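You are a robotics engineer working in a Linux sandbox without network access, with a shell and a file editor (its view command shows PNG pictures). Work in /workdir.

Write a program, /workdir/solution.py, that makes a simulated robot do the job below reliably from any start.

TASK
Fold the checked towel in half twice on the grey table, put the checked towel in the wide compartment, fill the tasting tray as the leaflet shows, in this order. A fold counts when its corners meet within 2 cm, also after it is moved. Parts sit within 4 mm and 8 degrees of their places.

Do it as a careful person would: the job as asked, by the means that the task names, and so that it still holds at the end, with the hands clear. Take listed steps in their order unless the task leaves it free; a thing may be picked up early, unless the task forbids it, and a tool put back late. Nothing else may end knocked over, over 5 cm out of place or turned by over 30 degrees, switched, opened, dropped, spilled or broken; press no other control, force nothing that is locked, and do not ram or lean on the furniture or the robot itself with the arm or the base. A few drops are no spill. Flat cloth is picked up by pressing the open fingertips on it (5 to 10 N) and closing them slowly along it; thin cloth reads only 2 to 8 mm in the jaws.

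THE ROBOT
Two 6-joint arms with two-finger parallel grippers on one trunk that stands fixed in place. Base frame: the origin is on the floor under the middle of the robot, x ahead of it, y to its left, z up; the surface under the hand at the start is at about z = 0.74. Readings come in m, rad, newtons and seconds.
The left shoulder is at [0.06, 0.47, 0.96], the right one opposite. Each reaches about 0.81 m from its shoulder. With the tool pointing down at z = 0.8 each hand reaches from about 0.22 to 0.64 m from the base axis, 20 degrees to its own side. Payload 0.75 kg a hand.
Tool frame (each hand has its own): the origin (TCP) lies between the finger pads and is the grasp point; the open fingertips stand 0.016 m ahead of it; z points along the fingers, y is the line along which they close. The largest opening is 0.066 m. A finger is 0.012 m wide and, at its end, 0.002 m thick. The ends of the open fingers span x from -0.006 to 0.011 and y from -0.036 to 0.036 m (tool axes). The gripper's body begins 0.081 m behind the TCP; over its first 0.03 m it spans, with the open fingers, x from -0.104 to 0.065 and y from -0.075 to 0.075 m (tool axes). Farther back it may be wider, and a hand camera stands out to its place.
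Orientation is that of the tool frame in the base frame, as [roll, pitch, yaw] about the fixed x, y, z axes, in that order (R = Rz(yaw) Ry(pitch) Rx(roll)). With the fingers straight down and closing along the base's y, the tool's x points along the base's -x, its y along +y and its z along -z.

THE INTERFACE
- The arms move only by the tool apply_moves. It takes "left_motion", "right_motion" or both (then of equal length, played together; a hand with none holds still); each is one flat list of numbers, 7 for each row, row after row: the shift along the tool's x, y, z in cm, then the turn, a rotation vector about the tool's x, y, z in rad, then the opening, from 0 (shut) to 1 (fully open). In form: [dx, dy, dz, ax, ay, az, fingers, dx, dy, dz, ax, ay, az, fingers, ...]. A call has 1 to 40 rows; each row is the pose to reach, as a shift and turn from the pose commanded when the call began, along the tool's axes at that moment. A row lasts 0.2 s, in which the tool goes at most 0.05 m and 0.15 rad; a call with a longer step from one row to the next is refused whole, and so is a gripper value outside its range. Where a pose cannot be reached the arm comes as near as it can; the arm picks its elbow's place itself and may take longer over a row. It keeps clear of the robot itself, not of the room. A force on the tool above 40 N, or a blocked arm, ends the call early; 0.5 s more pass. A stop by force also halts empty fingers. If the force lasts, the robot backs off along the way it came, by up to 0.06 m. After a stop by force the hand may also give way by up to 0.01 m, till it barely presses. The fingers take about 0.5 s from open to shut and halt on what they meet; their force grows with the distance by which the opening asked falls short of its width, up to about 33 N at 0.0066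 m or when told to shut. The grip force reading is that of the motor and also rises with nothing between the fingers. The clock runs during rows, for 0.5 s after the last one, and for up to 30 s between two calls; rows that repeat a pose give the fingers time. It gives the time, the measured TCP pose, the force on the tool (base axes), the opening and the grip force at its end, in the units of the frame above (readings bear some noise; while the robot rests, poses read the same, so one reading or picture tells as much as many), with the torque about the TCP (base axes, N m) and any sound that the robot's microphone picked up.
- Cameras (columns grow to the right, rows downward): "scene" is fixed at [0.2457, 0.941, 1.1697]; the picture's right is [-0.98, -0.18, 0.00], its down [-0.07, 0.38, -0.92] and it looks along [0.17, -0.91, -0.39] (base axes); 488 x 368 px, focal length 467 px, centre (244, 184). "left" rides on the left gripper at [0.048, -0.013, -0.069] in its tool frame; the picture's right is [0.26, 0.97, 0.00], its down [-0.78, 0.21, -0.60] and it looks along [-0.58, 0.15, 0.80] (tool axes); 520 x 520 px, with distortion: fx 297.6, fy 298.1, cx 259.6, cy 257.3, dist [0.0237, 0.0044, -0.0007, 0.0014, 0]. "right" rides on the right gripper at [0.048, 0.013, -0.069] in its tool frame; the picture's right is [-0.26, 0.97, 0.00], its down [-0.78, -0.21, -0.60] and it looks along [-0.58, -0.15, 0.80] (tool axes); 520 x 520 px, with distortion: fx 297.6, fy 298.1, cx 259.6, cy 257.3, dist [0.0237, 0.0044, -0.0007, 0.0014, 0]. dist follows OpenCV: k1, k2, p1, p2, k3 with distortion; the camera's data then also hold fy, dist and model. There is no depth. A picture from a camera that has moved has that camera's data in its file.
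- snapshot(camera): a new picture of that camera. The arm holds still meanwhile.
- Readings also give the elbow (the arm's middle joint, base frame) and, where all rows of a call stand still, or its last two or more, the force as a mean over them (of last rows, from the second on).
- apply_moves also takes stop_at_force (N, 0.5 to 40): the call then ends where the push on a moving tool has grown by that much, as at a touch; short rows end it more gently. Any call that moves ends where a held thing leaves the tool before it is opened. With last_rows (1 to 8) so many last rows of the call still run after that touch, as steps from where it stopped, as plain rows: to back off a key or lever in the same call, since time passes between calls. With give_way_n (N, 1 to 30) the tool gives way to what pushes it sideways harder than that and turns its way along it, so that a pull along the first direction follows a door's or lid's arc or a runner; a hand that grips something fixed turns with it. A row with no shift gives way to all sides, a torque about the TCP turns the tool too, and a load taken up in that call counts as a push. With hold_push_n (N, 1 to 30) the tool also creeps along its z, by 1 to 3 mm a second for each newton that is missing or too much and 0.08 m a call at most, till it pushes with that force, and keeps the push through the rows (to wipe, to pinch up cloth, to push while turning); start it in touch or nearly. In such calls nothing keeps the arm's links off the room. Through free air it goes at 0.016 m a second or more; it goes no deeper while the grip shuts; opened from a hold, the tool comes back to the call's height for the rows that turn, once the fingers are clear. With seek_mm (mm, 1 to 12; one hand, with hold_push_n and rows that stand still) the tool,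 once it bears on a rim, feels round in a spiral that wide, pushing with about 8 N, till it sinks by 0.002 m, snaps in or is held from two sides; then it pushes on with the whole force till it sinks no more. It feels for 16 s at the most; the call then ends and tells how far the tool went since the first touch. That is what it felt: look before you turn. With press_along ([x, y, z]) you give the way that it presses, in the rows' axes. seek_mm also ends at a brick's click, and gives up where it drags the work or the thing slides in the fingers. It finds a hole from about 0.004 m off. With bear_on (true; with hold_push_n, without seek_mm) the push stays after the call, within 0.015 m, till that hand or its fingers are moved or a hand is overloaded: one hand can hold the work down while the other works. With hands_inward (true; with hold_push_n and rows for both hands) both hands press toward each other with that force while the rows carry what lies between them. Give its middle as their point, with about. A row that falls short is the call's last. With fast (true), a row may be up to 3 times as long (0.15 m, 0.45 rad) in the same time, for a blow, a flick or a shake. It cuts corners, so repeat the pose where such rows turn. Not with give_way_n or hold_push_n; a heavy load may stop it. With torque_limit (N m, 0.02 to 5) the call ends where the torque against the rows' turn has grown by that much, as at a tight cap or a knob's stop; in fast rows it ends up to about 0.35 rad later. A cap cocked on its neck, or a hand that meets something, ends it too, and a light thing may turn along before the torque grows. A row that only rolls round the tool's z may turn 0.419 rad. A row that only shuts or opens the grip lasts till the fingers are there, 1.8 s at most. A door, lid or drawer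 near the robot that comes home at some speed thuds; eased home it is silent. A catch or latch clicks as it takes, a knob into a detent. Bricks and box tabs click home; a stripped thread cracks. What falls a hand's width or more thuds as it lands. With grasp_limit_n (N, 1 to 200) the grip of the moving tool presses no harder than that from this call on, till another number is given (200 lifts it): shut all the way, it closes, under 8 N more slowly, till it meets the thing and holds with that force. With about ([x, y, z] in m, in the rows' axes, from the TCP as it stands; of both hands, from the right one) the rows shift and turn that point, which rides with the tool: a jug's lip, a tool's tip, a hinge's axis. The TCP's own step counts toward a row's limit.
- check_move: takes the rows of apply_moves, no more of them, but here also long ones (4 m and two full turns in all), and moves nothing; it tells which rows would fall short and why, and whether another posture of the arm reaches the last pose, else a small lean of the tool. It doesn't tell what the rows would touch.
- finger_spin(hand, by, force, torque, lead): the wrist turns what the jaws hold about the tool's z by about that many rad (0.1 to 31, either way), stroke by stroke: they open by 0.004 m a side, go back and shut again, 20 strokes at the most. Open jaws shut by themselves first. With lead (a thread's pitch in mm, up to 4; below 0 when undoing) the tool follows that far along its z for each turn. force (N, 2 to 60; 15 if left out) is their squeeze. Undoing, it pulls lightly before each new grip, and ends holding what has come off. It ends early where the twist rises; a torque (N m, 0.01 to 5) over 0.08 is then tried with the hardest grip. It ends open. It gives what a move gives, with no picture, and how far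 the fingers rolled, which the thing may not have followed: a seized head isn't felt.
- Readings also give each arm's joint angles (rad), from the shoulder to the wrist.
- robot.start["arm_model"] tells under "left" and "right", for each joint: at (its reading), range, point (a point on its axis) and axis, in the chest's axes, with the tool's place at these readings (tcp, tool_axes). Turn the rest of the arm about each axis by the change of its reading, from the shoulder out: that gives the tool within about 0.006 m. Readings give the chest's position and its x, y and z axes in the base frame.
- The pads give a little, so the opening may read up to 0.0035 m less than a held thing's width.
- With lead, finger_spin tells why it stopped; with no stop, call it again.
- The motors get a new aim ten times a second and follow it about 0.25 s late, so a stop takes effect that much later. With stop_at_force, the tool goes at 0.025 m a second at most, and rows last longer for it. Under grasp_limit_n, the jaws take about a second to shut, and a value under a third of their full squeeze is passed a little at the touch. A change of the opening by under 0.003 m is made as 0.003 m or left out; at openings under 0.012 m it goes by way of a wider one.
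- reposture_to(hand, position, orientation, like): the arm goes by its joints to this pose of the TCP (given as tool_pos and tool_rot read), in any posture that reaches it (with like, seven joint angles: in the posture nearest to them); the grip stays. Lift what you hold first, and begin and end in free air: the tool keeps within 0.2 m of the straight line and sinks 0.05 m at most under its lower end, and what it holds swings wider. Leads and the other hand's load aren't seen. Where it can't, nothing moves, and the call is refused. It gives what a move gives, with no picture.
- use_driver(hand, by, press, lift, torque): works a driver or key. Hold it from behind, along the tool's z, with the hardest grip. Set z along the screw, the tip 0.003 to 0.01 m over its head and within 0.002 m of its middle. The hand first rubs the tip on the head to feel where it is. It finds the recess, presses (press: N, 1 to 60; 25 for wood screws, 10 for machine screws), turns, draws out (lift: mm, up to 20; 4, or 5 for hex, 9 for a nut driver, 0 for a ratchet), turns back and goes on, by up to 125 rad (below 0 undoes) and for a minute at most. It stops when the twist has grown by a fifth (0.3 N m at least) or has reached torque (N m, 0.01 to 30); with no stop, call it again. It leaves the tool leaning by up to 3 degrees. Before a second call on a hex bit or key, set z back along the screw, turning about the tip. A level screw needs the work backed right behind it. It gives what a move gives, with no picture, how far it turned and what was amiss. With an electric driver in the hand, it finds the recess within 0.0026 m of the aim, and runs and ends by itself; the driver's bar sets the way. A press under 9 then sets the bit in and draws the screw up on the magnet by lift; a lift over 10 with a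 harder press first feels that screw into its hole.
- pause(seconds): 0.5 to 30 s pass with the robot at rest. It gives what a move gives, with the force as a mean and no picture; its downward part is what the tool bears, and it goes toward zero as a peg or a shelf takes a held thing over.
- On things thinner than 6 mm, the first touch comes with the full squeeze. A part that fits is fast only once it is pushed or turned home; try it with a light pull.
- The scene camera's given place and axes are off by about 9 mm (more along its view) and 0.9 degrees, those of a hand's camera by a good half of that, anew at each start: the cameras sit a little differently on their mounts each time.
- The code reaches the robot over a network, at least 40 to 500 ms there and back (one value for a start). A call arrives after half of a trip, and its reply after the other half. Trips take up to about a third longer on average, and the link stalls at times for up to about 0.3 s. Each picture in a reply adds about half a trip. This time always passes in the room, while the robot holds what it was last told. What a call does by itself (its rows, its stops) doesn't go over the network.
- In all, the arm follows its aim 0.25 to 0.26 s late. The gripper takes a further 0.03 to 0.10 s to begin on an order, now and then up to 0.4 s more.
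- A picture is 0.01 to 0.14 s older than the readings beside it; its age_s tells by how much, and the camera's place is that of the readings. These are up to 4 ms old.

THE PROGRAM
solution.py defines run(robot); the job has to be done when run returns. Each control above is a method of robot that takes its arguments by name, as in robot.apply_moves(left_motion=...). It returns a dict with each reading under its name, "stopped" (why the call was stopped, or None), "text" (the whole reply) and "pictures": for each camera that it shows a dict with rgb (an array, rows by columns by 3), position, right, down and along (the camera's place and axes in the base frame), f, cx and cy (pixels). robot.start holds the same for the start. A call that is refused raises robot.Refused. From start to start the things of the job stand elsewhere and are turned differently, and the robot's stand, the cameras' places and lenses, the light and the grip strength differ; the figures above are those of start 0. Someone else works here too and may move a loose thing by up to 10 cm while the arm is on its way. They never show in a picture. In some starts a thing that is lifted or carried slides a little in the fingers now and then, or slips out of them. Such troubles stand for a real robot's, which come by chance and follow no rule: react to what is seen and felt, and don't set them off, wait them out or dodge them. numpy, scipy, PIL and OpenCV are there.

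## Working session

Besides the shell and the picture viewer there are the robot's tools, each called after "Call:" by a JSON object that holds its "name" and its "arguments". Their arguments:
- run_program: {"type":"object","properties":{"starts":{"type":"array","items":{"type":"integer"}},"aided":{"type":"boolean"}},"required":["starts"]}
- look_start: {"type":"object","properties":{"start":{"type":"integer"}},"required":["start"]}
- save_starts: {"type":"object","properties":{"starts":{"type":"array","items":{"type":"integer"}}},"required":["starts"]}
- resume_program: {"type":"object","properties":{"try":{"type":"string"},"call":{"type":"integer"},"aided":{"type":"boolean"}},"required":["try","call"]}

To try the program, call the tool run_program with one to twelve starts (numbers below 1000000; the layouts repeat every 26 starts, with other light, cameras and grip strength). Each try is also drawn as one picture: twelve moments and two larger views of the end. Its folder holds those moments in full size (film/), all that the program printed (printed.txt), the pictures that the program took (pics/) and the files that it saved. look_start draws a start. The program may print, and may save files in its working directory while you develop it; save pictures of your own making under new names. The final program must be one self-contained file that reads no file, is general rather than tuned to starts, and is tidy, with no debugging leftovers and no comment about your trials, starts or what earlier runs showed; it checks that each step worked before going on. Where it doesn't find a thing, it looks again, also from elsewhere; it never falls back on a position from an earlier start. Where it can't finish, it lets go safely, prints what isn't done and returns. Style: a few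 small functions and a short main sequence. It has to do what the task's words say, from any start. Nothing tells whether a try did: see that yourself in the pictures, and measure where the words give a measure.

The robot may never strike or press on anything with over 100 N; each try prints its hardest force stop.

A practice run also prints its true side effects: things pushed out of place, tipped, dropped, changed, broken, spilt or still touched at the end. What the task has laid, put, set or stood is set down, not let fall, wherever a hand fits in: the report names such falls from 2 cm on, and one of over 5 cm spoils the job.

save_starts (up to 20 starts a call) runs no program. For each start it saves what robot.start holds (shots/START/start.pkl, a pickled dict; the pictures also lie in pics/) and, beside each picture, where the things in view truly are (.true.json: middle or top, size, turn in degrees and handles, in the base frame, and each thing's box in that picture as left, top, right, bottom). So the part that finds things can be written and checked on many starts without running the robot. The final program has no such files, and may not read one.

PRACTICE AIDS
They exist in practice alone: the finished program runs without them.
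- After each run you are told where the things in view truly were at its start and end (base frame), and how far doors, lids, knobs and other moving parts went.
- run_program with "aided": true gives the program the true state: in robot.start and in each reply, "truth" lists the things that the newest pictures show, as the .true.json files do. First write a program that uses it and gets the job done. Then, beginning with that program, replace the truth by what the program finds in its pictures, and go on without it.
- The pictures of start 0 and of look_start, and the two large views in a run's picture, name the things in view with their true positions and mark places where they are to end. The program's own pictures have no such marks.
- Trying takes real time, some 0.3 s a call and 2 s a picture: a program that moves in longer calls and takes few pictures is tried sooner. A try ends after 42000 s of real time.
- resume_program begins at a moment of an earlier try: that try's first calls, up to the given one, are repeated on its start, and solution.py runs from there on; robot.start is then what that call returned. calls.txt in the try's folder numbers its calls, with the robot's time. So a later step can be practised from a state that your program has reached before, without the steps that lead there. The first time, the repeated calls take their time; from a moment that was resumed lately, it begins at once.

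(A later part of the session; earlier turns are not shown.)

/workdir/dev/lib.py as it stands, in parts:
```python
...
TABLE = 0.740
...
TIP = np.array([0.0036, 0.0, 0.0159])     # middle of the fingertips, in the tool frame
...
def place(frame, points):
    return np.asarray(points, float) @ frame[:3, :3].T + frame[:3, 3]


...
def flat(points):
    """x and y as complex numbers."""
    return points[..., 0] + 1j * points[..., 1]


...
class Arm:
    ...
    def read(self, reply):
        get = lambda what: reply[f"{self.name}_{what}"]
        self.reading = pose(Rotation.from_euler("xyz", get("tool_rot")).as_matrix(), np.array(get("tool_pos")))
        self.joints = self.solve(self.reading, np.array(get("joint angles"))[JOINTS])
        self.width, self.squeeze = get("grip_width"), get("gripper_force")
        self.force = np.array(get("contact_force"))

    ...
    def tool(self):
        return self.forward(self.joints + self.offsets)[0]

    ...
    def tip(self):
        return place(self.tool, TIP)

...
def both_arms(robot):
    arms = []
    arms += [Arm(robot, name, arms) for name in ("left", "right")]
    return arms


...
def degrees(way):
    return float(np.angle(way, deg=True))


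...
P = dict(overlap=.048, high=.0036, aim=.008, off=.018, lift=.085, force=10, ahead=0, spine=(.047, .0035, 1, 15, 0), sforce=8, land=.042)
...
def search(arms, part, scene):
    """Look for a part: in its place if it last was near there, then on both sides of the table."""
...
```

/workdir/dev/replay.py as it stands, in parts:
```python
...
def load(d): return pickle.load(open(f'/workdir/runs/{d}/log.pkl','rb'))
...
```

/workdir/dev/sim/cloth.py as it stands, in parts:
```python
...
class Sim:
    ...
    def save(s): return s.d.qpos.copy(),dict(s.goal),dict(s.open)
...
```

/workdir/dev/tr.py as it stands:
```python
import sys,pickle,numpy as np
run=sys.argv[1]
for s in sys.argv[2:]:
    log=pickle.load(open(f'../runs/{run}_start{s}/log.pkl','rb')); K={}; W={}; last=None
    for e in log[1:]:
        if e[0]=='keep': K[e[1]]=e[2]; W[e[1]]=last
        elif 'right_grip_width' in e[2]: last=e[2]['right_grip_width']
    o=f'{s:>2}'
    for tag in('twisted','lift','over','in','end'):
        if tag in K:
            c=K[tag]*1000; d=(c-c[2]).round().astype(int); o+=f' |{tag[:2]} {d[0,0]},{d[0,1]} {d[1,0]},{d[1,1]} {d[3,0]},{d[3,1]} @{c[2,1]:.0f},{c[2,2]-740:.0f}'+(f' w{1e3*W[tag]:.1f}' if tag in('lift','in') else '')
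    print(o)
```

Call:
{"name": "run_program", "arguments": {"starts": [7,12,2,25,6,21,24,1,8,16,23,17], "aided": true}}

```text
start 7: the program ran to its end; ended at 146 s after 82 calls; force stops 0; side effects: none; picture: runs/029_start7/film.png
truly, at the start (base frame, m): checked towel middle [0.385, 0.02, 0.741], its own corners [[0.222, -0.181, 0.741], [0.523, -0.191, 0.741], [0.541, 0.211, 0.741], [0.24, 0.221, 0.742]], 100% lying open; grey table top [0.585, -0.05, 0.74], turned -90.0 degrees; wide compartment top [0.41, -0.396, 0.748], turned -90.0 degrees; honey pot middle [0.682, 0.295, 0.77], turned -131.0 degrees; honey dipper middle [0.577, 0.281, 0.803], turned -73.0 degrees; pot lid middle [0.525, 0.463, 0.753], turned 140.0 degrees; pale honey jar middle [0.265, 0.456, 0.765], turned -29.0 degrees; amber honey jar middle [0.281, 0.349, 0.765], turned -156.0 degrees; dark honey jar middle [0.52, 0.371, 0.765], turned 172.0 degrees; tasting tray middle [0.41, -0.355, 0.755], turned -90.0 degrees; tray leaflet middle [0.746, -0.07, 0.873], turned -106.0 degrees; folded teal t-shirt middle [0.44, 1.047, 0.771], turned -89.0 degrees; folded teal t-shirt middle [0.432, 1.05, 0.75], turned -91.0 degrees
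truly, at the end (base frame, m): checked towel middle [0.398, -0.399, 0.755], its own corners [[0.31, -0.325, 0.755], [0.309, -0.318, 0.753], [0.304, -0.319, 0.75], [0.312, -0.319, 0.749]], 25% lying open; grey table top [0.585, -0.05, 0.74], turned -90.0 degrees; wide compartment top [0.41, -0.396, 0.748], turned -90.0 degrees; honey pot middle [0.682, 0.295, 0.77], turned -131.0 degrees; honey dipper middle [0.577, 0.281, 0.803], turned -73.0 degrees; pot lid middle [0.525, 0.463, 0.753], turned 140.0 degrees; pale honey jar middle [0.265, 0.456, 0.765], turned -29.0 degrees; amber honey jar middle [0.281, 0.349, 0.765], turned -156.0 degrees; dark honey jar middle [0.52, 0.371, 0.765], turned 172.0 degrees; tasting tray middle [0.41, -0.355, 0.755], turned -90.0 degrees; dipper stand middle [0.577, 0.281, 0.755], turned -73.0 degrees; tray leaflet middle [0.746, -0.07, 0.873], turned -106.0 degrees

start 12: the program ran to its end; ended at 119 s after 81 calls; force stops 0; side effects: none; picture: runs/029_start12/film.png
truly, at the start (base frame, m): checked towel middle [0.43, 0.017, 0.741], its own corners [[0.268, -0.185, 0.741], [0.569, -0.193, 0.741], [0.585, 0.209, 0.741], [0.284, 0.217, 0.742]], 100% lying open; grey table top [0.585, -0.05, 0.74], turned -90.0 degrees; wide compartment top [0.41, -0.396, 0.748], turned -90.0 degrees; honey pot middle [0.705, 0.286, 0.77], turned -153.0 degrees; honey dipper middle [0.655, 0.168, 0.803], turned -121.0 degrees; pot lid middle [0.473, 0.356, 0.753], turned 59.0 degrees; pale honey jar middle [0.351, 0.438, 0.765], turned 7.0 degrees; amber honey jar middle [0.562, 0.395, 0.765], turned -128.0 degrees; dark honey jar middle [0.337, 0.318, 0.765], turned -52.0 degrees; tasting tray middle [0.41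, -0.355, 0.755], turned -90.0 degrees; dipper stand middle [0.655, 0.168, 0.755], turned -121.0 degrees
truly, at the end (base frame, m): checked towel middle [0.406, -0.388, 0.755], its own corners [[0.318, -0.315, 0.754], [0.317, -0.308, 0.752], [0.317, -0.307, 0.75], [0.328, -0.303, 0.749]], 25% lying open; grey table top [0.585, -0.05, 0.74], turned -90.0 degrees; wide compartment top [0.41, -0.396, 0.748], turned -90.0 degrees; honey pot middle [0.705, 0.286, 0.77], turned -153.0 degrees; honey dipper middle [0.655, 0.168, 0.803], turned -121.0 degrees; pot lid middle [0.473, 0.356, 0.753], turned 59.0 degrees; pale honey jar middle [0.351, 0.438, 0.765], turned 7.0 degrees; amber honey jar middle [0.562, 0.395, 0.765], turned -128.0 degrees; dark honey jar middle [0.337, 0.318, 0.765], turned -52.0 degrees; tasting tray middle [0.41, -0.355, 0.755], turned -90.0 degrees; dipper stand middle [0.655, 0.168, 0.755], turned -121.0 degrees; tray leaflet middle [0.756, -0.189, 0.873], turned -91.0 degrees

start 2: the program ran to its end; ended at 143 s after 81 calls; force stops 0; side effects: none; picture: runs/029_start2/film.png
truly, at the start (base frame, m): checked towel middle [0.42, 0.031, 0.741], its own corners [[0.262, -0.174, 0.741], [0.563, -0.177, 0.741], [0.572, 0.226, 0.741], [0.27, 0.229, 0.742]], 100% lying open; grey table top [0.585, -0.05, 0.74], turned -90.0 degrees; wide compartment top [0.41, -0.396, 0.748], turned -90.0 degrees; honey pot middle [0.365, 0.304, 0.77], turned -171.0 degrees; honey dipper middle [0.666, 0.231, 0.803], turned -117.0 degrees; pot lid middle [0.309, 0.447, 0.753], turned 61.0 degrees; pale honey jar middle [0.483, 0.307, 0.765], turned 149.0 degrees; amber honey jar middle [0.667, 0.34, 0.765], turned 56.0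 degrees; dark honey jar middle [0.457, 0.492, 0.765], turned 52.0 degrees; tasting tray middle [0.41, -0.355, 0.755], turned -90.0 degrees; folded teal t-shirt middle [0.44, 1.047, 0.771], turned -89.0 degrees; folded teal t-shirt middle [0.432, 1.05, 0.75], turned -91.0 degrees
truly, at the end (base frame, m): checked towel middle [0.403, -0.394, 0.755], its own corners [[0.313, -0.322, 0.754], [0.313, -0.313, 0.751], [0.31, -0.316, 0.75], [0.318, -0.313, 0.749]], 25% lying open; grey table top [0.585, -0.05, 0.74], turned -90.0 degrees; wide compartment top [0.41, -0.396, 0.748], turned -90.0 degrees; honey pot middle [0.365, 0.304, 0.77], turned -171.0 degrees; honey dipper middle [0.666, 0.231, 0.803], turned -117.0 degrees; pot lid middle [0.309, 0.447, 0.753], turned 61.0 degrees; pale honey jar middle [0.483, 0.307, 0.765], turned 149.0 degrees; amber honey jar middle [0.667, 0.34, 0.765], turned 56.0 degrees; dark honey jar middle [0.457, 0.492, 0.765], turned 52.0 degrees; tasting tray middle [0.41, -0.355, 0.755], turned -90.0 degrees; dipper stand middle [0.666, 0.231, 0.755], turned -117.0 degrees

start 25: the program ran to its end; ended at 197 s after 96 calls; force stops 0; side effects: none; picture: runs/029_start25/film.png
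truly, at the start (base frame, m): checked towel middle [0.487, 0.017, 0.741], its own corners [[0.325, -0.185, 0.741], [0.627, -0.193, 0.741], [0.642, 0.21, 0.741], [0.341, 0.217, 0.742]], 100% lying open; grey table top [0.685, -0.05, 0.74], turned -90.0 degrees; wide compartment top [0.51, -0.396, 0.748], turned -90.0 degrees; honey pot middle [0.547, 0.467, 0.77], turned -123.0 degrees; honey dipper middle [0.704, 0.311, 0.803], turned -97.0 degrees; pot lid middle [0.408, 0.492, 0.753], turned -160.0 degrees; pale honey jar middle [0.397, 0.319, 0.765], turned 118.0 degrees; amber honey jar middle [0.72, 0.419, 0.765], turned -68.0 degrees; dark honey jar middle [0.603, 0.321, 0.765], turned 67.0 degrees; tasting tray middle [0.51, -0.355, 0.755], turned -90.0 degrees
truly, at the end (base frame, m): checked towel middle [0.502, -0.391, 0.757], its own corners [[0.416, -0.328, 0.755], [0.411, -0.325, 0.752], [0.413, -0.33, 0.75], [0.425, -0.32, 0.749]], 24% lying open; grey table top [0.685, -0.05, 0.74], turned -90.0 degrees; wide compartment top [0.51, -0.396, 0.748], turned -90.0 degrees; honey pot middle [0.547, 0.467, 0.77], turned -123.0 degrees; honey dipper middle [0.704, 0.311, 0.803], turned -97.0 degrees; pot lid middle [0.408, 0.492, 0.753], turned -160.0 degrees; pale honey jar middle [0.397, 0.319, 0.765], turned 118.0 degrees; amber honey jar middle [0.72, 0.419, 0.765], turned -68.0 degrees; dark honey jar middle [0.603, 0.321, 0.765], turned 67.0 degrees; tasting tray middle [0.51, -0.355, 0.755], turned -90.0 degrees; tray leaflet middle [0.792, 0.024, 0.873], turned -89.0 degrees; dipper stand middle [0.704, 0.311, 0.755], turned -97.0 degrees

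start 6: the program ran to its end; ended at 130 s after 86 calls; force stops 0; side effects: none; picture: runs/029_start6/film.png
truly, at the start (base frame, m): checked towel middle [0.556, 0.013, 0.741], its own corners [[0.4, -0.194, 0.741], [0.701, -0.193, 0.741], [0.706, 0.209, 0.741], [0.404, 0.209, 0.742]], 100% lying open; grey table top [0.685, -0.05, 0.74], turned -90.0 degrees; wide compartment top [0.51, -0.396, 0.748], turned -90.0 degrees; honey pot middle [0.712, 0.362, 0.77], turned -171.0 degrees; honey dipper middle [0.719, 0.259, 0.803], turned -101.0 degrees; pot lid middle [0.537, 0.307, 0.753], turned -68.0 degrees; pale honey jar middle [0.455, 0.451, 0.765], turned -21.0 degrees; amber honey jar middle [0.452, 0.299, 0.765], turned -83.0 degrees; dark honey jar middle [0.384, 0.385, 0.765], turned -101.0 degrees; tasting tray middle [0.51, -0.355, 0.755], turned -90.0 degrees
truly, at the end (base frame, m): checked towel middle [0.501, -0.393, 0.756], its own corners [[0.403, -0.331, 0.753], [0.4, -0.33, 0.751], [0.399, -0.331, 0.749], [0.407, -0.327, 0.749]], 24% lying open; grey table top [0.685, -0.05, 0.74], turned -90.0 degrees; wide compartment top [0.51, -0.396, 0.748], turned -90.0 degrees; honey pot middle [0.712, 0.362, 0.77], turned -171.0 degrees; honey dipper middle [0.719, 0.259, 0.803], turned -101.0 degrees; pot lid middle [0.537, 0.307, 0.753], turned -68.0 degrees; pale honey jar middle [0.455, 0.451, 0.765], turned -21.0 degrees; amber honey jar middle [0.452, 0.299, 0.765], turned -83.0 degrees; dark honey jar middle [0.384, 0.385, 0.765], turned -101.0 degrees; tasting tray middle [0.51, -0.355, 0.755], turned -90.0 degrees; dipper stand middle [0.719, 0.259, 0.755], turned -101.0 degrees; tray leaflet middle [0.866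, -0.03, 0.873], turned -73.0 degrees

start 21: the program ran to its end; ended at 170 s after 83 calls; force stops 1, the hardest at 47 N; side effects: none; picture: runs/029_start21/film.png
truly, at the start (base frame, m): checked towel middle [0.488, 0.016, 0.741], its own corners [[0.332, -0.191, 0.741], [0.634, -0.19, 0.741], [0.637, 0.213, 0.741], [0.336, 0.212, 0.742]], 100% lying open; grey table top [0.635, -0.05, 0.74], turned -90.0 degrees; wide compartment top [0.46, -0.396, 0.748], turned -90.0 degrees; honey pot middle [0.498, 0.334, 0.77], turned -106.0 degrees; honey dipper middle [0.666, 0.155, 0.803], turned -90.0 degrees; pot lid middle [0.505, 0.437, 0.753], turned -142.0 degrees; pale honey jar middle [0.311, 0.408, 0.765], turned -96.0 degrees; amber honey jar middle [0.394, 0.298, 0.765], turned 17.0 degrees; dark honey jar middle [0.414, 0.485, 0.765], turned -13.0 degrees; tasting tray middle [0.46, -0.355, 0.755], turned -90.0 degrees; dipper stand middle [0.666, 0.155, 0.755], turned -90.0 degrees
truly, at the end (base frame, m): checked towel middle [0.457, -0.395, 0.754], its own corners [[0.365, -0.322, 0.753], [0.364, -0.315, 0.751], [0.361, -0.323, 0.75], [0.369, -0.326, 0.749]], 26% lying open; grey table top [0.635, -0.05, 0.74], turned -90.0 degrees; wide compartment top [0.46, -0.396, 0.748], turned -90.0 degrees; honey pot middle [0.498, 0.334, 0.77], turned -106.0 degrees; honey dipper middle [0.666, 0.155, 0.803], turned -90.0 degrees; pot lid middle [0.505, 0.437, 0.753], turned -142.0 degrees; pale honey jar middle [0.311, 0.408, 0.765], turned -96.0 degrees; amber honey jar middle [0.394, 0.298, 0.765], turned 17.0 degrees; dark honey jar middle [0.414, 0.485, 0.765], turned -13.0 degrees; tasting tray middle [0.46,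 -0.355, 0.755], turned -90.0 degrees; dipper stand middle [0.666, 0.155, 0.755], turned -90.0 degrees

start 24: the program ran to its end; ended at 143 s after 82 calls; force stops 0; side effects: none; picture: runs/029_start24/film.png
truly, at the start (base frame, m): checked towel middle [0.396, 0.024, 0.741], its own corners [[0.238, -0.181, 0.741], [0.539, -0.183, 0.741], [0.548, 0.219, 0.741], [0.246, 0.222, 0.742]], 100% lying open; grey table top [0.585, -0.05, 0.74], turned -90.0 degrees; wide compartment top [0.41, -0.396, 0.748], turned -90.0 degrees; honey pot middle [0.68, 0.361, 0.77], turned -61.0 degrees; honey dipper middle [0.702, 0.2, 0.803], turned -73.0 degrees; pot lid middle [0.307, 0.46, 0.753], turned -124.0 degrees; pale honey jar middle [0.297, 0.354, 0.765], turned -21.0 degrees; amber honey jar middle [0.386, 0.298, 0.765], turned 126.0 degrees; dark honey jar middle [0.513, 0.387, 0.765], turned 8.0 degrees; tasting tray middle [0.41, -0.355, 0.755], turned -90.0 degrees; dipper stand middle [0.702, 0.2, 0.755], turned -73.0 degrees
truly, at the end (base frame, m): checked towel middle [0.403, -0.396, 0.754], its own corners [[0.311, -0.327, 0.754], [0.312, -0.315, 0.753], [0.309, -0.319, 0.749], [0.319, -0.318, 0.749]], 26% lying open; grey table top [0.585, -0.05, 0.74], turned -90.0 degrees; wide compartment top [0.41, -0.396, 0.748], turned -90.0 degrees; honey pot middle [0.68, 0.361, 0.77], turned -61.0 degrees; honey dipper middle [0.702, 0.2, 0.803], turned -73.0 degrees; pot lid middle [0.307, 0.46, 0.753], turned -124.0 degrees; pale honey jar middle [0.297, 0.354, 0.765], turned -21.0 degrees; amber honey jar middle [0.386, 0.298, 0.765], turned 126.0 degrees; dark honey jar middle [0.513, 0.387, 0.765], turned 8.0 degrees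; tasting tray middle [0.41, -0.355, 0.755], turned -90.0 degrees; dipper stand middle [0.702, 0.2, 0.755], turned -73.0 degrees; tray leaflet middle [0.778, -0.165, 0.873], turned -101.0 degrees

start 1: the program ran to its end; ended at 139 s after 86 calls; force stops 0; side effects: none; picture: runs/029_start1/film.png
truly, at the start (base frame, m): checked towel middle [0.48, 0.02, 0.741], its own corners [[0.328, -0.19, 0.741], [0.629, -0.183, 0.741], [0.625, 0.22, 0.741], [0.324, 0.213, 0.742]], 100% lying open; grey table top [0.585, -0.05, 0.74], turned -90.0 degrees; wide compartment top [0.41, -0.396, 0.748], turned -90.0 degrees; honey pot middle [0.614, 0.449, 0.77], turned -18.0 degrees; honey dipper middle [0.644, 0.265, 0.803], turned -70.0 degrees; pot lid middle [0.452, 0.298, 0.753], turned -119.0 degrees; pale honey jar middle [0.333, 0.37, 0.765], turned 72.0 degrees; amber honey jar middle [0.756, 0.31, 0.765], turned 130.0 degrees; dark honey jar middle [0.284, 0.282, 0.765], turned 132.0 degrees; tasting tray middle [0.41, -0.355, 0.755], turned -90.0 degrees; folded teal t-shirt middle [0.44, 1.047, 0.771], turned -89.0 degrees
truly, at the end (base frame, m): checked towel middle [0.408, -0.398, 0.753], its own corners [[0.311, -0.33, 0.753], [0.311, -0.321, 0.751], [0.315, -0.324, 0.75], [0.325, -0.321, 0.749]], 26% lying open; grey table top [0.585, -0.05, 0.74], turned -90.0 degrees; wide compartment top [0.41, -0.396, 0.748], turned -90.0 degrees; honey pot middle [0.614, 0.449, 0.77], turned -18.0 degrees; honey dipper middle [0.644, 0.265, 0.803], turned -70.0 degrees; pot lid middle [0.452, 0.298, 0.753], turned -119.0 degrees; pale honey jar middle [0.333, 0.37, 0.765], turned 72.0 degrees; amber honey jar middle [0.756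, 0.31, 0.765], turned 130.0 degrees; dark honey jar middle [0.284, 0.282, 0.765], turned 132.0 degrees; tasting tray middle [0.41, -0.355, 0.755], turned -90.0 degrees; dipper stand middle [0.644, 0.265, 0.755], turned -70.0 degrees

start 8: the program ran to its end; ended at 126 s after 81 calls; force stops 0; side effects: none; picture: runs/029_start8/film.png
truly, at the start (base frame, m): checked towel middle [0.38, 0.028, 0.741], its own corners [[0.225, -0.179, 0.741], [0.526, -0.177, 0.741], [0.529, 0.225, 0.741], [0.227, 0.223, 0.742]], 100% lying open; grey table top [0.585, -0.05, 0.74], turned -90.0 degrees; wide compartment top [0.41, -0.396, 0.748], turned -90.0 degrees; honey pot middle [0.63, 0.374, 0.77], turned 82.0 degrees; honey dipper middle [0.668, 0.259, 0.803], turned -72.0 degrees; pot lid middle [0.385, 0.382, 0.753], turned -141.0 degrees; pale honey jar middle [0.503, 0.323, 0.765], turned 35.0 degrees; amber honey jar middle [0.291, 0.337, 0.765], turned -97.0 degrees; dark honey jar middle [0.299, 0.424, 0.765], turned 160.0 degrees; tasting tray middle [0.41, -0.355, 0.755], turned -90.0 degrees; folded teal t-shirt middle [0.44, 1.047, 0.771], turned -89.0 degrees; folded teal t-shirt middle [0.432, 1.05, 0.75], turned -91.0 degrees
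truly, at the end (base frame, m): checked towel middle [0.409, -0.388, 0.755], its own corners [[0.309, -0.324, 0.754], [0.309, -0.315, 0.752], [0.316, -0.318, 0.751], [0.325, -0.311, 0.749]], 25% lying open; grey table top [0.585, -0.05, 0.74], turned -90.0 degrees; wide compartment top [0.41, -0.396, 0.748], turned -90.0 degrees; honey pot middle [0.63, 0.374, 0.77], turned 82.0 degrees; pot lid middle [0.385, 0.382, 0.753], turned -141.0 degrees; pale honey jar middle [0.503, 0.323, 0.765], turned 35.0 degrees; amber honey jar middle [0.291, 0.337, 0.765], turned -97.0 degrees; dark honey jar middle [0.299, 0.424, 0.765], turned 160.0 degrees; tasting tray middle [0.41, -0.355, 0.755], turned -90.0 degrees

start 16: the program ran to its end; ended at 145 s after 81 calls; force stops 0; side effects: none; picture: runs/029_start16/film.png
truly, at the start (base frame, m): checked towel middle [0.42, 0.031, 0.741], its own corners [[0.262, -0.174, 0.741], [0.563, -0.177, 0.741], [0.572, 0.226, 0.741], [0.27, 0.229, 0.742]], 100% lying open; grey table top [0.585, -0.05, 0.74], turned -90.0 degrees; wide compartment top [0.41, -0.396, 0.748], turned -90.0 degrees; honey pot middle [0.335, 0.293, 0.77], turned -9.0 degrees; honey dipper middle [0.671, 0.173, 0.803], turned -52.0 degrees; pot lid middle [0.465, 0.32, 0.753], turned -61.0 degrees; pale honey jar middle [0.68, 0.457, 0.765], turned -27.0 degrees; amber honey jar middle [0.389, 0.493, 0.765], turned 122.0 degrees; dark honey jar middle [0.316, 0.402, 0.765], turned 35.0 degrees; dipper stand middle [0.671, 0.173, 0.755], turned -52.0 degrees; tasting tray middle [0.41, -0.355, 0.755], turned -90.0 degrees
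truly, at the end (base frame, m): checked towel middle [0.401, -0.397, 0.753], its own corners [[0.31, -0.324, 0.754], [0.307, -0.316, 0.751], [0.306, -0.32, 0.75], [0.314, -0.324, 0.749]], 26% lying open; grey table top [0.585, -0.05, 0.74], turned -90.0 degrees; wide compartment top [0.41, -0.396, 0.748], turned -90.0 degrees; honey pot middle [0.335, 0.293, 0.77], turned -9.0 degrees; honey dipper middle [0.671, 0.173, 0.803], turned -52.0 degrees; pale honey jar middle [0.68, 0.457, 0.765], turned -27.0 degrees; amber honey jar middle [0.389, 0.493, 0.765], turned 122.0 degrees; dark honey jar middle [0.316, 0.402, 0.765], turned 35.0 degrees; tasting tray middle [0.41, -0.355, 0.755], turned -90.0 degrees; dipper stand middle [0.671, 0.173, 0.755], turned -52.0 degrees; tray leaflet middle [0.746, -0.191, 0.873], turned -79.0 degrees

start 23: the program ran to its end; ended at 127 s after 82 calls; force stops 0; side effects: none; picture: runs/029_start23/film.png
truly, at the start (base frame, m): checked towel middle [0.453, 0.015, 0.741], its own corners [[0.293, -0.189, 0.741], [0.595, -0.194, 0.741], [0.606, 0.209, 0.741], [0.305, 0.214, 0.742]], 100% lying open; grey table top [0.585, -0.05, 0.74], turned -90.0 degrees; wide compartment top [0.41, -0.396, 0.748], turned -90.0 degrees; honey pot middle [0.395, 0.306, 0.77], turned 70.0 degrees; honey dipper middle [0.638, 0.308, 0.803], turned -99.0 degrees; pot lid middle [0.519, 0.385, 0.753], turned -43.0 degrees; pale honey jar middle [0.682, 0.172, 0.765], turned 170.0 degrees; amber honey jar middle [0.512, 0.279, 0.765], turned -84.0 degrees; dark honey jar middle [0.285, 0.299, 0.765], turned 34.0 degrees; tasting tray middle [0.41, -0.355, 0.755], turned -90.0 degrees; dipper stand middle [0.638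, 0.308, 0.755], turned -99.0 degrees
truly, at the end (base frame, m): checked towel middle [0.405, -0.395, 0.755], its own corners [[0.293, -0.347, 0.751], [0.296, -0.335, 0.749], [0.304, -0.337, 0.749], [0.329, -0.312, 0.749]], 26% lying open; grey table top [0.585, -0.05, 0.74], turned -90.0 degrees; wide compartment top [0.41, -0.396, 0.748], turned -90.0 degrees; honey pot middle [0.395, 0.306, 0.77], turned 70.0 degrees; honey dipper middle [0.638, 0.308, 0.803], turned -99.0 degrees; pale honey jar middle [0.682, 0.172, 0.765], turned 170.0 degrees; dark honey jar middle [0.285, 0.299, 0.765], turned 34.0 degrees; tasting tray middle [0.41, -0.355, 0.755], turned -90.0 degrees; dipper stand middle [0.638, 0.308, 0.755], turned -99.0 degrees

start 17: the program ran to its end; ended at 127 s after 82 calls; force stops 0; side effects: none; picture: runs/029_start17/film.png
truly, at the start (base frame, m): checked towel middle [0.484, -0.037, 0.741], its own corners [[0.326, -0.243, 0.741], [0.628, -0.244, 0.741], [0.635, 0.158, 0.741], [0.334, 0.16, 0.742]], 100% lying open; grey table top [0.635, -0.1, 0.74], turned -90.0 degrees; wide compartment top [0.46, -0.446, 0.748], turned -90.0 degrees; honey pot middle [0.521, 0.413, 0.77], turned -81.0 degrees; honey dipper middle [0.683, 0.183, 0.803], turned -72.0 degrees; pot lid middle [0.527, 0.272, 0.753], turned -164.0 degrees; pale honey jar middle [0.408, 0.313, 0.765], turned 177.0 degrees; amber honey jar middle [0.334, 0.268, 0.765], turned 162.0 degrees; dark honey jar middle [0.689, 0.263, 0.765], turned -5.0 degrees; folded teal t-shirt middle [0.49, 0.997, 0.771], turned -89.0 degrees; tasting tray middle [0.46, -0.405, 0.755], turned -90.0 degrees; folded teal t-shirt middle [0.482, 1.0, 0.75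], turned -91.0 degrees
truly, at the end (base frame, m): checked towel middle [0.455, -0.446, 0.754], its own corners [[0.353, -0.381, 0.753], [0.358, -0.37, 0.75], [0.361, -0.375, 0.749], [0.371, -0.372, 0.749]], 25% lying open; grey table top [0.635, -0.1, 0.74], turned -90.0 degrees; wide compartment top [0.46, -0.446, 0.748], turned -90.0 degrees; honey pot middle [0.521, 0.413, 0.77], turned -81.0 degrees; honey dipper middle [0.683, 0.183, 0.803], turned -72.0 degrees; pot lid middle [0.527, 0.272, 0.753], turned -164.0 degrees; amber honey jar middle [0.334, 0.268, 0.765], turned 162.0 degrees; dark honey jar middle [0.689, 0.263, 0.765], turned -5.0 degrees; tasting tray middle [0.46, -0.405, 0.755], turned -90.0 degrees; dipper stand middle [0.683, 0.183, 0.755], turned -72.0 degrees; tray leaflet middle [0.813, -0.201, 0.873], turned -70.0 degrees
```

```bash
cd /workdir/dev; python3 ft.py 029 | cut -c1-170; python3 tr.py 029 7 24 1 16 23 17 12 25 21 2 8 6; grep -l "Trace\|AGAIN" ../runs/029_*/out.txt | xargs -r grep -H "Failed\|AGAIN" | cut -c8-150
```

```text
029  1 n1 ov1 50.0 ov0 57.5 in1  88.4 in0  78.8 zi 5.9 zo  2.8 w 4.7 dx  3.4 dy -1.8 wt 4.3 c0 [51,-42,-14] c1 [64,-42,-13] v 30 q 1.69 => [12] c0 -4,2 c1 7,2
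029  2 n1 ov1 45.6 ov0 53.9 in1  83.3 in0  74.6 zi 3.6 zo  1.2 w 4.5 dx  1.3 dy  0.4 wt 4.5 c0 [53,-46,-6] c1 [62,-44,-8] v 34 q 1.58 => [9] c0 -4,-3 c1 4,-2
029  6 n1 ov1 46.5 ov0 53.9 in1  81.0 in0  74.3 zi 4.5 zo  1.4 w 4.6 dx  5.9 dy -3.0 wt 4.5 c0 [61,-26,-14] c1 [71,-25,-6] v 34 q 1.33 => [10] c0 -1,-8 c1 7,-5
029  7 n1 ov1 52.6 ov0 59.6 in1  80.1 in0  72.1 zi 3.5 zo  0.8 w 5.4 dx  1.3 dy  0.1 wt 5.1 c0 [48,-37,-9] c1 [56,-39,-9] v 36 q 1.60 => [12] c0 -6,-9 c1 5,-7
029  8 n1 ov1 46.5 ov0 52.8 in1  82.1 in0  74.3 zi 2.5 zo -0.0 w 4.9 dx  5.2 dy -3.3 wt 4.9 c0 [45,-45,-12] c1 [53,-42,-15] v 32 q 1.43 => [17] c0 0,4 c1 9,5
029 12 n1 ov1 43.4 ov0 52.8 in1  85.2 in0  74.5 zi 3.6 zo  0.6 w 4.8 dx  5.0 dy -6.6 wt 4.6 c0 [45,-42,-10] c1 [58,-43,-9] v 32 q 1.65 => [10] c0 -2,-5 c1 8,-4
029 16 n1 ov1 47.9 ov0 55.2 in1  83.3 in0  74.5 zi 3.4 zo  1.0 w 4.5 dx -0.6 dy  0.7 wt 4.5 c0 [51,-37,-14] c1 [60,-38,-11] v 32 q 1.70 => [13] c0 0,-7 c1 8,-3
029 17 n1 ov1 51.3 ov0 56.6 in1  81.9 in0  73.1 zi 5.8 zo  2.6 w 4.4 dx  3.9 dy -2.0 wt 4.2 c0 [47,-42,-10] c1 [58,-42,-7] v 30 q 1.40 => [16] c0 -4,10 c1 8,0
029 21 n1 ov1 44.2 ov0 51.4 in1  84.0 in0  77.2 zi 5.0 zo  2.2 w 16.1 dx  2.7 dy -31.4 wt 5.0 c0 [52,-45,-8] c1 [65,-43,-2] v 39 q 1.62 => [16] c0 9,-9 c1 13,-5
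029 23 n1 ov1 50.1 ov0 56.4 in1  82.0 in0  72.2 zi 4.0 zo  1.3 w 6.2 dx  3.3 dy -1.9 wt 4.6 c0 [43,-41,-15] c1 [55,-43,-16] v 32 q 1.69 => [18] c0 -5,9 c1 8,5
029 24 n1 ov1 51.0 ov0 59.2 in1  82.7 in0  70.8 zi 3.4 zo  0.8 w 4.9 dx  2.9 dy -1.5 wt 4.6 c0 [44,-41,-15] c1 [54,-41,-17] v 32 q 1.51 => [12] c0 -4,-5 c1 8,-3
029 25 n1 ov1 45.8 ov0 52.1 in1  83.0 in0  74.2 zi 3.9 zo  1.2 w 4.6 dx  5.7 dy -6.1 wt 4.3 c0 [43,-44,-12] c1 [55,-44,-12] v 32 q 1.60 => [13] c0 -2,-4 c1 8,-2
 7 |tw 8,-6 7,4 7,-2 @26,2 |li 9,-2 7,6 7,-1 @13,2 w3.6 |ov 8,-3 6,4 8,-1 @-259,22 |in 7,-6 5,2 8,0 @-320,10 w3.6 |en 6,-6 5,1 8,0 @-319,10
24 |tw 3,-3 3,8 7,-1 @22,2 |li 5,-1 5,9 8,0 @24,2 w4.1 |ov 3,-5 3,6 9,0 @-261,22 |in 2,-9 3,3 10,1 @-319,9 w4.1 |en 2,-8 3,4 10,1 @-319,9
 1 |tw -3,-5 -2,6 6,-1 @24,2 |li -1,-1 -2,8 7,-1 @15,2 w3.4 |ov -3,-4 -3,4 8,0 @-255,22 |in -3,-7 -4,3 10,3 @-324,10 w3.4 |en -4,-6 -4,3 10,3 @-324,10
16 |tw 6,-1 2,7 6,-5 @20,2 |li 8,2 3,8 7,-3 @21,2 w3.9 |ov 5,-2 1,6 7,-4 @-260,22 |in 4,-5 1,4 8,-4 @-320,10 w3.9 |en 4,-4 1,4 8,-4 @-320,10
23 |tw -9,-5 -6,8 7,-4 @23,2 |li -9,-6 -7,6 7,-4 @14,2 w3.0 |ov -9,-11 -7,2 19,21 @-269,21 |in -10,-12 -8,1 24,24 @-337,9 w3.2 |en -11,-10 -8,2 25,25 @-337,9
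17 |tw -10,-6 -1,7 6,-6 @-27,2 |li -7,-2 -2,9 6,-6 @-31,2 w3.8 |ov -6,-5 -2,6 8,-2 @-313,23 |in -7,-6 -2,5 10,3 @-375,9 w4.0 |en -8,-6 -3,5 10,3 @-375,9
12 |tw 3,-4 4,7 8,-1 @23,2 |li 5,1 4,8 8,-1 @25,2 w6.4 |ov 2,-5 1,1 10,3 @-242,20 |in 1,-7 1,0 11,5 @-308,10 w6.4 |en 1,-8 0,-1 11,4 @-307,10
25 |tw 2,-2 3,8 6,-4 @29,3 |li 5,4 3,9 6,-5 @21,3 w3.5 |ov 4,2 -1,6 8,10 @-277,24 |in 3,0 -2,4 11,9 @-330,10 w3.5 |en 3,2 -2,5 12,10 @-330,10
21 |tw 9,9 4,12 7,-3 @7,3 |li 9,10 3,13 7,-2 @7,3 w4.2 |ov 6,4 4,10 7,-3 @-259,22 |in 4,0 2,8 7,-3 @-323,10 w4.2 |en 4,1 3,8 8,-3 @-323,10
 2 |tw 4,-5 2,4 7,0 @21,3 |li 6,-1 3,6 7,0 @14,2 w3.4 |ov 4,-5 3,5 7,2 @-254,22 |in 4,-8 3,2 8,3 @-316,10 w3.4 |en 3,-6 3,3 8,3 @-316,10
 8 |tw -5,0 -6,8 7,-2 @15,2 |li -2,2 -5,9 7,-1 @11,2 w3.2 |ov -5,-3 -7,5 7,4 @-254,22 |in -7,-6 -7,4 8,8 @-319,11 w3.0 |en -7,-6 -7,3 9,7 @-318,11
 6 |tw 4,-3 5,5 5,-3 @37,2 |li 7,2 5,7 6,-3 @28,2 w3.5 |ov 4,1 2,2 7,2 @-264,23 |in 3,-3 0,0 7,3 @-331,9 w3.5 |en 4,0 1,1 8,4 @-331,9
/029_start25/out.txt:   AGAIN 68 the towel has slipped while it was turned
```

```bash
cd /workdir/dev
cat > ft3.py <<'E'
import sys,glob,pickle,re,numpy as np, lib
from lib import *
class R:
    def __init__(s,st): s.start=st
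D=[]
for run in sys.argv[1:]:
  for d in sorted(glob.glob(f'../runs/{run}_start*'),key=lambda d:int(d.split('start')[1])):
    log=pickle.load(open(d+'/log.pkl','rb')); arms=both_arms(R(log[0][1])); right=arms[1]; K={}; T={}; zo=None; after=None
    for e in log[1:]:
        if e[0]=='keep':
            K.setdefault(e[1],e[2]); T.setdefault(e[1],(right.tool,right.width))
            if e[1]=='calib': right.offsets,right.remount=e[2]['right']
            continue
        if 'right_tool_pos' in e[2]: right.read(e[2])
        if 'fold1' in K and 'top' not in K and e[0]=='apply_moves' and e[1].get('hold_push_n'): zo=right.tip[2]-TABLE-.0014
        if 'down' in K and after is None and e[0]=='apply_moves': after=(right.tool,right.width)
    h=re.search(r'hang \d+ \[(\S+), (\S+)\] (\S+) (\S+)',open(d+'/out.txt').read()); r=K.get('shed',K.get('fold2'))
    if r is None or T['top'][1]<.0038 or not 28<float(h[2])<40 or float(h[4])<1.1: continue
    g=K['gauge']; tip=place(T['down'][0],TIP); t=flat(tip)-g; lean=np.degrees(np.arcsin(-T['down'][0][1,2])); c=flat(r); cd=flat(K['down']); ct=flat(K['top'])
    rear=place(after[0],TIP-[0,after[1]/2,0])
    row=[int(run),int(d.split('start')[1]),float(h[2]),1e3*T['top'][1],1e3*zo,lean,1e3*(tip[2]-TABLE),1e3*(rear[2]-TABLE),1e3*(t-ct[2]).imag,1e3*(cd[0]-t).imag,1e3*(cd[1]-t).imag,1e3*(cd[2]-ct[2]).imag,1e3*(c[2]-ct[2]).imag,1e3*(c[0]-t).imag,1e3*(c[1]-t).imag,1e3*(c[0]-c[2]).imag,1e3*(c[1]-c[2]).imag]
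    D.append(row)
D=np.array(D); np.save('ft3.npy',D)
print('run st  v   wt  zo lean ztip zrear tip-c2 | down c0 c1 dc2 | end dc2 c0-t c1-t | c0-c2 c1-c2')
for r in D[np.argsort(D[:,15]+D[:,16])]: print('%d %2d %4.0f %.1f %4.1f %3.0f %4.1f %4.1f %4.0f | %4.0f %4.0f %3.0f | %3.0f %3.0f %3.0f | %3.0f %3.0f'%tuple(r))
E
python3 ft3.py 025 026 027 028 029
```

```text
run st  v   wt  zo lean ztip zrear tip-c2 | down c0 c1 dc2 | end dc2 c0-t c1-t | c0-c2 c1-c2
27 21   30 6.1  2.4   5 15.2 10.5  -49 |  -29  -28   1 |   4  44  46 |  -9  -7
29  7   36 5.1  0.7   5 14.3  9.6  -53 |  -32  -32   0 |   2  46  48 |  -9  -7
29  6   34 4.5  1.6   3 16.1  8.7  -52 |  -28  -28   2 |  11  54  57 |  -9  -6
29 21   39 5.0  2.2   5 15.2  9.2  -47 |  -33  -26   0 |  14  52  56 |  -9  -5
28  2   34 4.5  0.4   5 15.2  9.8  -53 |  -35  -32   0 |   0  45  47 |  -8  -6
27 14   32 4.3  2.1   5 13.8 10.2  -51 |  -30  -31   1 |   4  47  50 |  -8  -5
28  8   34 4.1  0.1   5 14.8 10.3  -50 |  -31  -32   0 |   0  42  45 |  -8  -5
26 22   32 5.0  1.3   5 14.2 10.7  -49 |  -27  -24   1 |   0  41  45 |  -8  -4
27  0   32 4.1  1.5   5 15.8  8.5  -51 |  -25  -25   0 |   1  44  50 |  -8  -2
29 16   32 4.5  0.8   5 15.1  8.6  -50 |  -27  -26   1 |   2  45  49 |  -7  -3
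26  0   31 3.9  1.4   5 14.4  9.0  -50 |  -30  -27   0 |   1  44  48 |  -7  -3
29 24   32 4.6  0.7   5 14.4  9.5  -50 |  -36  -35   1 |   3  47  49 |  -6  -4
29 12   32 4.6  0.7   5 15.0  9.3  -49 |  -37  -34   0 |   0  44  45 |  -5  -4
26 14   32 5.0  1.7   5 15.4  9.0  -51 |  -37  -34   0 |  19  65  67 |  -5  -3
26  8   31 3.8 -0.2   5 14.8  9.4  -50 |  -32  -31   0 |   3  49  49 |  -4  -4
28 21   32 5.0  1.2   5 15.7  9.5  -50 |  -39  -39   0 |   1  46  48 |  -5  -3
28  6   34 4.3  1.3   3 14.6  9.1  -52 |  -33  -30   0 |  27  78  73 |  -1  -6
29 25   32 4.3  1.2   3 16.3  8.7  -49 |  -34  -34   0 |  15  60  61 |  -4  -3
29  2   34 4.5  1.0   5 15.4  9.6  -49 |  -37  -34   0 |   0  45  46 |  -4  -3
27 22   30 4.2  1.8   5 14.6 10.1  -47 |  -35  -32   1 |   1  44  46 |  -4  -2
28  1   30 4.3  1.9   5 15.4  9.2  -43 |  -36  -36   1 |   1  40  43 |  -4  -1
28  5   30 5.0  2.6   5 15.7  9.8  -45 |  -27  -27   0 |  23  65  68 |  -3   0
28 24   33 4.3  0.5   5 14.2 10.2  -52 |  -38  -38   0 |   3  57  52 |   2  -3
26 15   32 4.6  1.1   5 15.7  8.8  -46 |  -33  -32   0 |   4  49  51 |  -1   1
25 10   30 4.0  1.5   5 15.9  8.6  -45 |  -34  -35   1 |   5  49  52 |  -1   2
25 17   32 4.2  2.0   5 14.9 10.2  -46 |  -31  -29   1 |   1  45  50 |  -2   3
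25 20   32 4.5  2.1   5 15.1  9.8  -45 |  -28  -29   0 |   1  46  48 |   0   2
26 18   30 4.7  1.5   5 14.3 10.8  -45 |  -31  -27   0 |   0  45  48 |   0   3
25  5   32 4.3  2.2   5 14.9  9.2  -44 |  -34  -33   0 |  12  58  58 |   2   2
29  1   30 4.3  3.0   5 14.2  9.3  -41 |  -33  -32   1 |  27  70  70 |   2   2
25  6   32 4.3  1.5   3 16.3  9.5  -49 |  -28  -27   1 |  11  68  61 |   8   1
29  8   32 4.9 -0.2   5 15.1  9.3  -49 |  -34  -32   1 |   1  54  56 |   4   6
29 17   30 4.2  2.8   5 15.6  9.3  -45 |  -32  -29   1 |  26  81  72 |  10   1
28 23   35 4.8  1.1   5 14.7  8.7  -50 |  -28  -29   0 |   0  51  62 |   1  12
29 23   32 4.6  1.3   5 14.9  8.3  -45 |  -34  -34   0 |  28  83  79 |  10   6
27  5   30 5.0  2.3   5 16.0  9.7  -49 |  -35  -32   0 |  24  85  80 |  12   7
```

```bash
cd /workdir/dev; cat > st.py <<'E'
"""spine table"""
import sys,glob,pickle,re,numpy as np, lib
from lib import *
class R:
    def __init__(s,st): s.start=st
T=[]
for run in sys.argv[1:]:
  for d in sorted(glob.glob(f'../runs/{run}_start*'),key=lambda d:int(d.split('start')[1])):
    log=pickle.load(open(d+'/log.pkl','rb')); arms=both_arms(R(log[0][1])); right=arms[1]; K={}; seq=[]; W={}; zo=None; P={}
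    for e in log[1:]:
        if e[0]=='keep':
            K[e[1]]=e[2]; W[e[1]]=right.width; P[e[1]]=right.tip
            if e[1]=='calib': right.offsets,right.remount=e[2]['right']
            if e[1]=='twisted': seq=[]
            if e[1]=='see' and 'lift' not in K: way=e[2][2]
            continue
        if 'right_tool_pos' in e[2]: right.read(e[2])
        if 'fold1' in K and 'top' not in K and e[0]=='apply_moves' and e[1].get('hold_push_n'): zo=right.tip[2]-TABLE-.0014
        if 'twisted' in K and e[0]=='apply_moves': seq.append((e,right.tool.copy(),right.width,right.force.copy()))
    if 'in' not in K: continue
    k=[k for k,q in enumerate(seq) if q[0][1].get('hold_push_n')][0]; g=K['gauge']
    F=lambda q:place(q[1],[TIP+[0,q[2]/2,0],TIP-[0,q[2]/2,0]]); z=lambda q:1e3*(F(q)[:,2].min()-TABLE)
    c=flat(K['twisted'])+g; inner=flat(max(F(seq[k]),key=lambda p:p[1])); o=lambda p,i:1e3*(p-c[i])/way
    e=flat(K.get('end',K['in'])); sh=lambda i:1e3*((e[i]-e[2])-(c[i]-c[2])); tip=flat(place(seq[k+1][1],TIP)); gp=max(abs(e[a]-e[b]) for a in range(4) for b in range(4))
    T.append(((sh(3)-sh(0)).imag,'%s %2s ov3 %3.0f ov0 %3.0f y2 %3.0f y0 %3.0f | z %4.1f rise %4.1f Fz %4.1f %4.1f dy %3.0f | w %4.1f %4.1f | hem3 %3.0f hem2 %3.0f hem0 %3.0f| c0 %3.0f,%3.0f c1 %3.0f,%3.0f c3 %3.0f,%3.0f [%.0f] %s'%(run,d.split('start')[1],o(inner,3).real+148,o(inner,0).real+145,-o(inner,2).imag,-o(inner,0).imag,z(seq[k])-1e3*zo,z(seq[k+1])-z(seq[k]),seq[k][3][2],seq[k+1][3][2],1e3*(tip-inner).imag,1e3*seq[k+1][2],1e3*W['lift'],*[1e3*((e[i]+g).imag-P['in'][1]) for i in(3,2,0)],sh(0).real,sh(0).imag,sh(1).real,sh(1).imag,sh(3).real,sh(3).imag,1e3*gp,(seq[k+1][0][2]['stopped'] or '')[:4])))
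for _,s in sorted(T): print(s)
E
python3 st.py 027 028 029
```

```text
028  7 ov3  41 ov0  53 y2 107 y0 104 | z -0.3 rise  1.5 Fz  9.4 11.4 dy   1 | w  4.8  3.3 | hem3 121 hem2 123 hem0 115| c0  -4,  8 c1 -16,  2 c3  -7, -1 [23] 
028 16 ov3  50 ov0  52 y2 116 y0 102 | z -0.2 rise  2.0 Fz 11.6  9.0 dy   5 | w  7.8  3.9 | hem3 108 hem2 106 hem0 103| c0   4,  9 c1  -2,  1 c3   4,  8 [16] 
028  8 ov3  55 ov0  52 y2 112 y0 105 | z -0.0 rise  1.1 Fz  9.3 11.5 dy  -3 | w  7.0  4.1 | hem3 117 hem2 118 hem0 115| c0  -1, -0 c1   0, -2 c3   2,  2 [9] 
029  7 ov3  42 ov0  43 y2 115 y0 107 | z  0.1 rise  0.9 Fz 11.0 14.9 dy  -5 | w  6.9  3.6 | hem3 119 hem2 119 hem0 113| c0  -2, -0 c1  -2, -3 c3   1,  2 [8] 
029 16 ov3  53 ov0  46 y2 109 y0 103 | z -0.1 rise  0.9 Fz 10.9  8.7 dy  -2 | w  8.7  3.9 | hem3 116 hem2 120 hem0 116| c0  -2, -3 c1  -1, -3 c3   2,  1 [11] 
028 23 ov3  52 ov0  50 y2 104 y0 104 | z -0.3 rise  1.9 Fz 10.2 10.1 dy   0 | w  3.7  3.5 | hem3 118 hem2 118 hem0 113| c0   1,  3 c1   0, -1 c3   2,  7 [20] 
029  6 ov3  40 ov0  37 y2 106 y0 102 | z -0.3 rise  2.3 Fz 13.2 11.4 dy  -3 | w  3.5  3.5 | hem3 113 hem2 109 hem0 109| c0   0,  3 c1  -4, -4 c3   3,  7 [9] 
029  2 ov3  43 ov0  45 y2 110 y0 106 | z  0.4 rise  1.3 Fz  9.8  7.6 dy  -2 | w  3.4  3.4 | hem3 125 hem2 122 hem0 116| c0  -1, -1 c1   1, -1 c3   1,  3 [10] 
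027  0 ov3  63 ov0  48 y2 106 y0  99 | z  0.6 rise  1.4 Fz  7.9  8.5 dy   3 | w  3.9  3.9 | hem3 104 hem2 110 hem0 111| c0  -3, -4 c1  -1,  0 c3   1,  1 [15] 
028  5 ov3  54 ov0  46 y2 105 y0 103 | z  0.1 rise  0.6 Fz 12.1 13.6 dy  -3 | w 10.4 10.1 | hem3 124 hem2 128 hem0 124| c0  -1, -4 c1  -1, -6 c3   3,  1 [13] 
028  2 ov3  55 ov0  52 y2 109 y0 102 | z  0.1 rise  0.2 Fz 10.9 12.1 dy  -2 | w  9.0  3.4 | hem3 119 hem2 120 hem0 114| c0  -3, -4 c1   0, -2 c3   0,  1 [11] 
029  1 ov3  44 ov0  45 y2  98 y0 101 | z  0.2 rise  1.2 Fz 11.2 12.7 dy  -1 | w  5.6  3.4 | hem3 121 hem2 118 hem0 112| c0  -1, -1 c1  -2, -3 c3   4,  4 [17] 
028  1 ov3  62 ov0  49 y2 105 y0 103 | z  0.3 rise  1.1 Fz 12.0 10.7 dy   1 | w  6.7  3.1 | hem3 111 hem2 111 hem0 115| c0  -3, -1 c1  -3, -6 c3   3,  5 [13] 
027 21 ov3  62 ov0  53 y2 112 y0 105 | z  0.1 rise  1.1 Fz  7.3  7.3 dy   2 | w  6.1  4.6 | hem3 102 hem2  99 hem0 101| c0  -2, -1 c1  -1, -1 c3   1,  6 [9] 
029 24 ov3  46 ov0  45 y2 106 y0 103 | z  0.1 rise  1.1 Fz 11.3 10.5 dy  -5 | w  6.7  4.1 | hem3 120 hem2 119 hem0 111| c0  -1, -5 c1   0, -4 c3   3,  2 [12] 
029 21 ov3  58 ov0  43 y2 111 y0 102 | z  0.5 rise  0.5 Fz 11.5 11.8 dy  -6 | w 10.0  4.2 | hem3 112 hem2 115 hem0 116| c0  -5, -8 c1  -1, -4 c3   1, -0 [12] 
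027 24 ov3  51 ov0  48 y2 113 y0 102 | z -0.7 rise  1.8 Fz  7.9 12.1 dy  -2 | w  7.8  5.1 | hem3 111 hem2 109 hem0 103| c0   3, -3 c1  -3, -3 c3   4,  5 [15] 
027 14 ov3  69 ov0  54 y2 110 y0 101 | z  0.0 rise  1.2 Fz  6.6  7.9 dy  -3 | w  6.8  4.0 | hem3 111 hem2 109 hem0 114| c0  -2, -3 c1  -2, -4 c3   4,  6 [10] 
029 17 ov3  46 ov0  43 y2  99 y0 109 | z -0.1 rise  1.7 Fz 12.7 10.1 dy  -3 | w  5.9  3.8 | hem3 117 hem2 114 hem0 108| c0   2, -0 c1  -2, -2 c3   4,  9 [20] 
029 12 ov3  41 ov0  42 y2 111 y0 107 | z -0.2 rise  1.4 Fz 11.8 10.9 dy  -2 | w  7.1  6.4 | hem3 137 hem2 133 hem0 125| c0  -2, -4 c1  -4, -8 c3   3,  5 [16] 
029 25 ov3  43 ov0  39 y2 104 y0 102 | z  0.4 rise  2.5 Fz 10.8 10.3 dy  -3 | w  4.1  3.5 | hem3 117 hem2 107 hem0 109| c0   1,  4 c1  -5, -3 c3   6, 14 [16] 
028  6 ov3  58 ov0  52 y2 104 y0 104 | z  0.3 rise  1.6 Fz  9.8 10.1 dy  -1 | w  7.2  4.2 | hem3 116 hem2 105 hem0 110| c0   2,  3 c1  -2,  0 c3   8, 13 [18] 
027 22 ov3  40 ov0  33 y2 100 y0  97 | z  0.9 rise  0.7 Fz  8.0  9.1 dy  -4 | w  6.0  2.9 | hem3 133 hem2 126 hem0 122| c0  -4, -8 c1  -3, -9 c3   0,  7 [16] 
029  8 ov3  45 ov0  41 y2 100 y0 105 | z  0.1 rise  1.2 Fz 12.7 11.7 dy  -4 | w  8.9  3.2 | hem3 125 hem2 118 hem0 112| c0  -2, -6 c1  -1, -5 c3   2,  9 [21] 
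028 24 ov3  49 ov0  52 y2 102 y0 104 | z  0.3 rise  1.6 Fz  9.2 10.2 dy   0 | w  7.3  3.8 | hem3 107 hem2 100 hem0  85| c0  -2, -6 c1  -4, -6 c3   9, 10 [30] 
028 12 ov3  47 ov0  49 y2 119 y0 104 | z -0.4 rise  1.9 Fz 13.0 12.5 dy   3 | w  6.2  3.5 | hem3 115 hem2 108 hem0  94| c0  -3, -6 c1  -4, -9 c3  -2, 10 [22] 
027  6 ov3  44 ov0  36 y2 125 y0 100 | z -0.0 rise  1.5 Fz  9.2 11.3 dy  -2 | w  8.5  3.4 | hem3 139 hem2 134 hem0 123| c0  -8, -9 c1  -6, -7 c3   4,  8 [21] 
028 21 ov3  54 ov0  54 y2 110 y0 105 | z  0.2 rise  1.7 Fz 11.2 10.2 dy   4 | w  3.7  3.6 | hem3 110 hem2 102 hem0  90| c0  -1, -7 c1  -3, -5 c3   6, 10 [23] 
027  5 ov3  57 ov0  50 y2  85 y0  96 | z  0.0 rise  4.4 Fz  8.1 12.0 dy   5 | w  3.2  3.2 | hem3 123 hem2 116 hem0 108| c0   2, -8 c1   2, -6 c3   4, 10 [25] 
029 23 ov3  44 ov0  42 y2  95 y0 104 | z  0.4 rise  1.2 Fz 11.6 12.9 dy  -3 | w  7.1  3.0 | hem3 128 hem2 103 hem0  93| c0  -2, -5 c1  -2, -6 c3  18, 29 [50] 
027 23 ov3  53 ov0  39 y2 104 y0  97 | z -0.1 rise  2.9 Fz  6.3 10.9 dy  -3 | w  5.5  3.0 | hem3 125 hem2 115 hem0 100| c0 -16,-24 c1  -6,-13 c3   2, 12 [31] 
```

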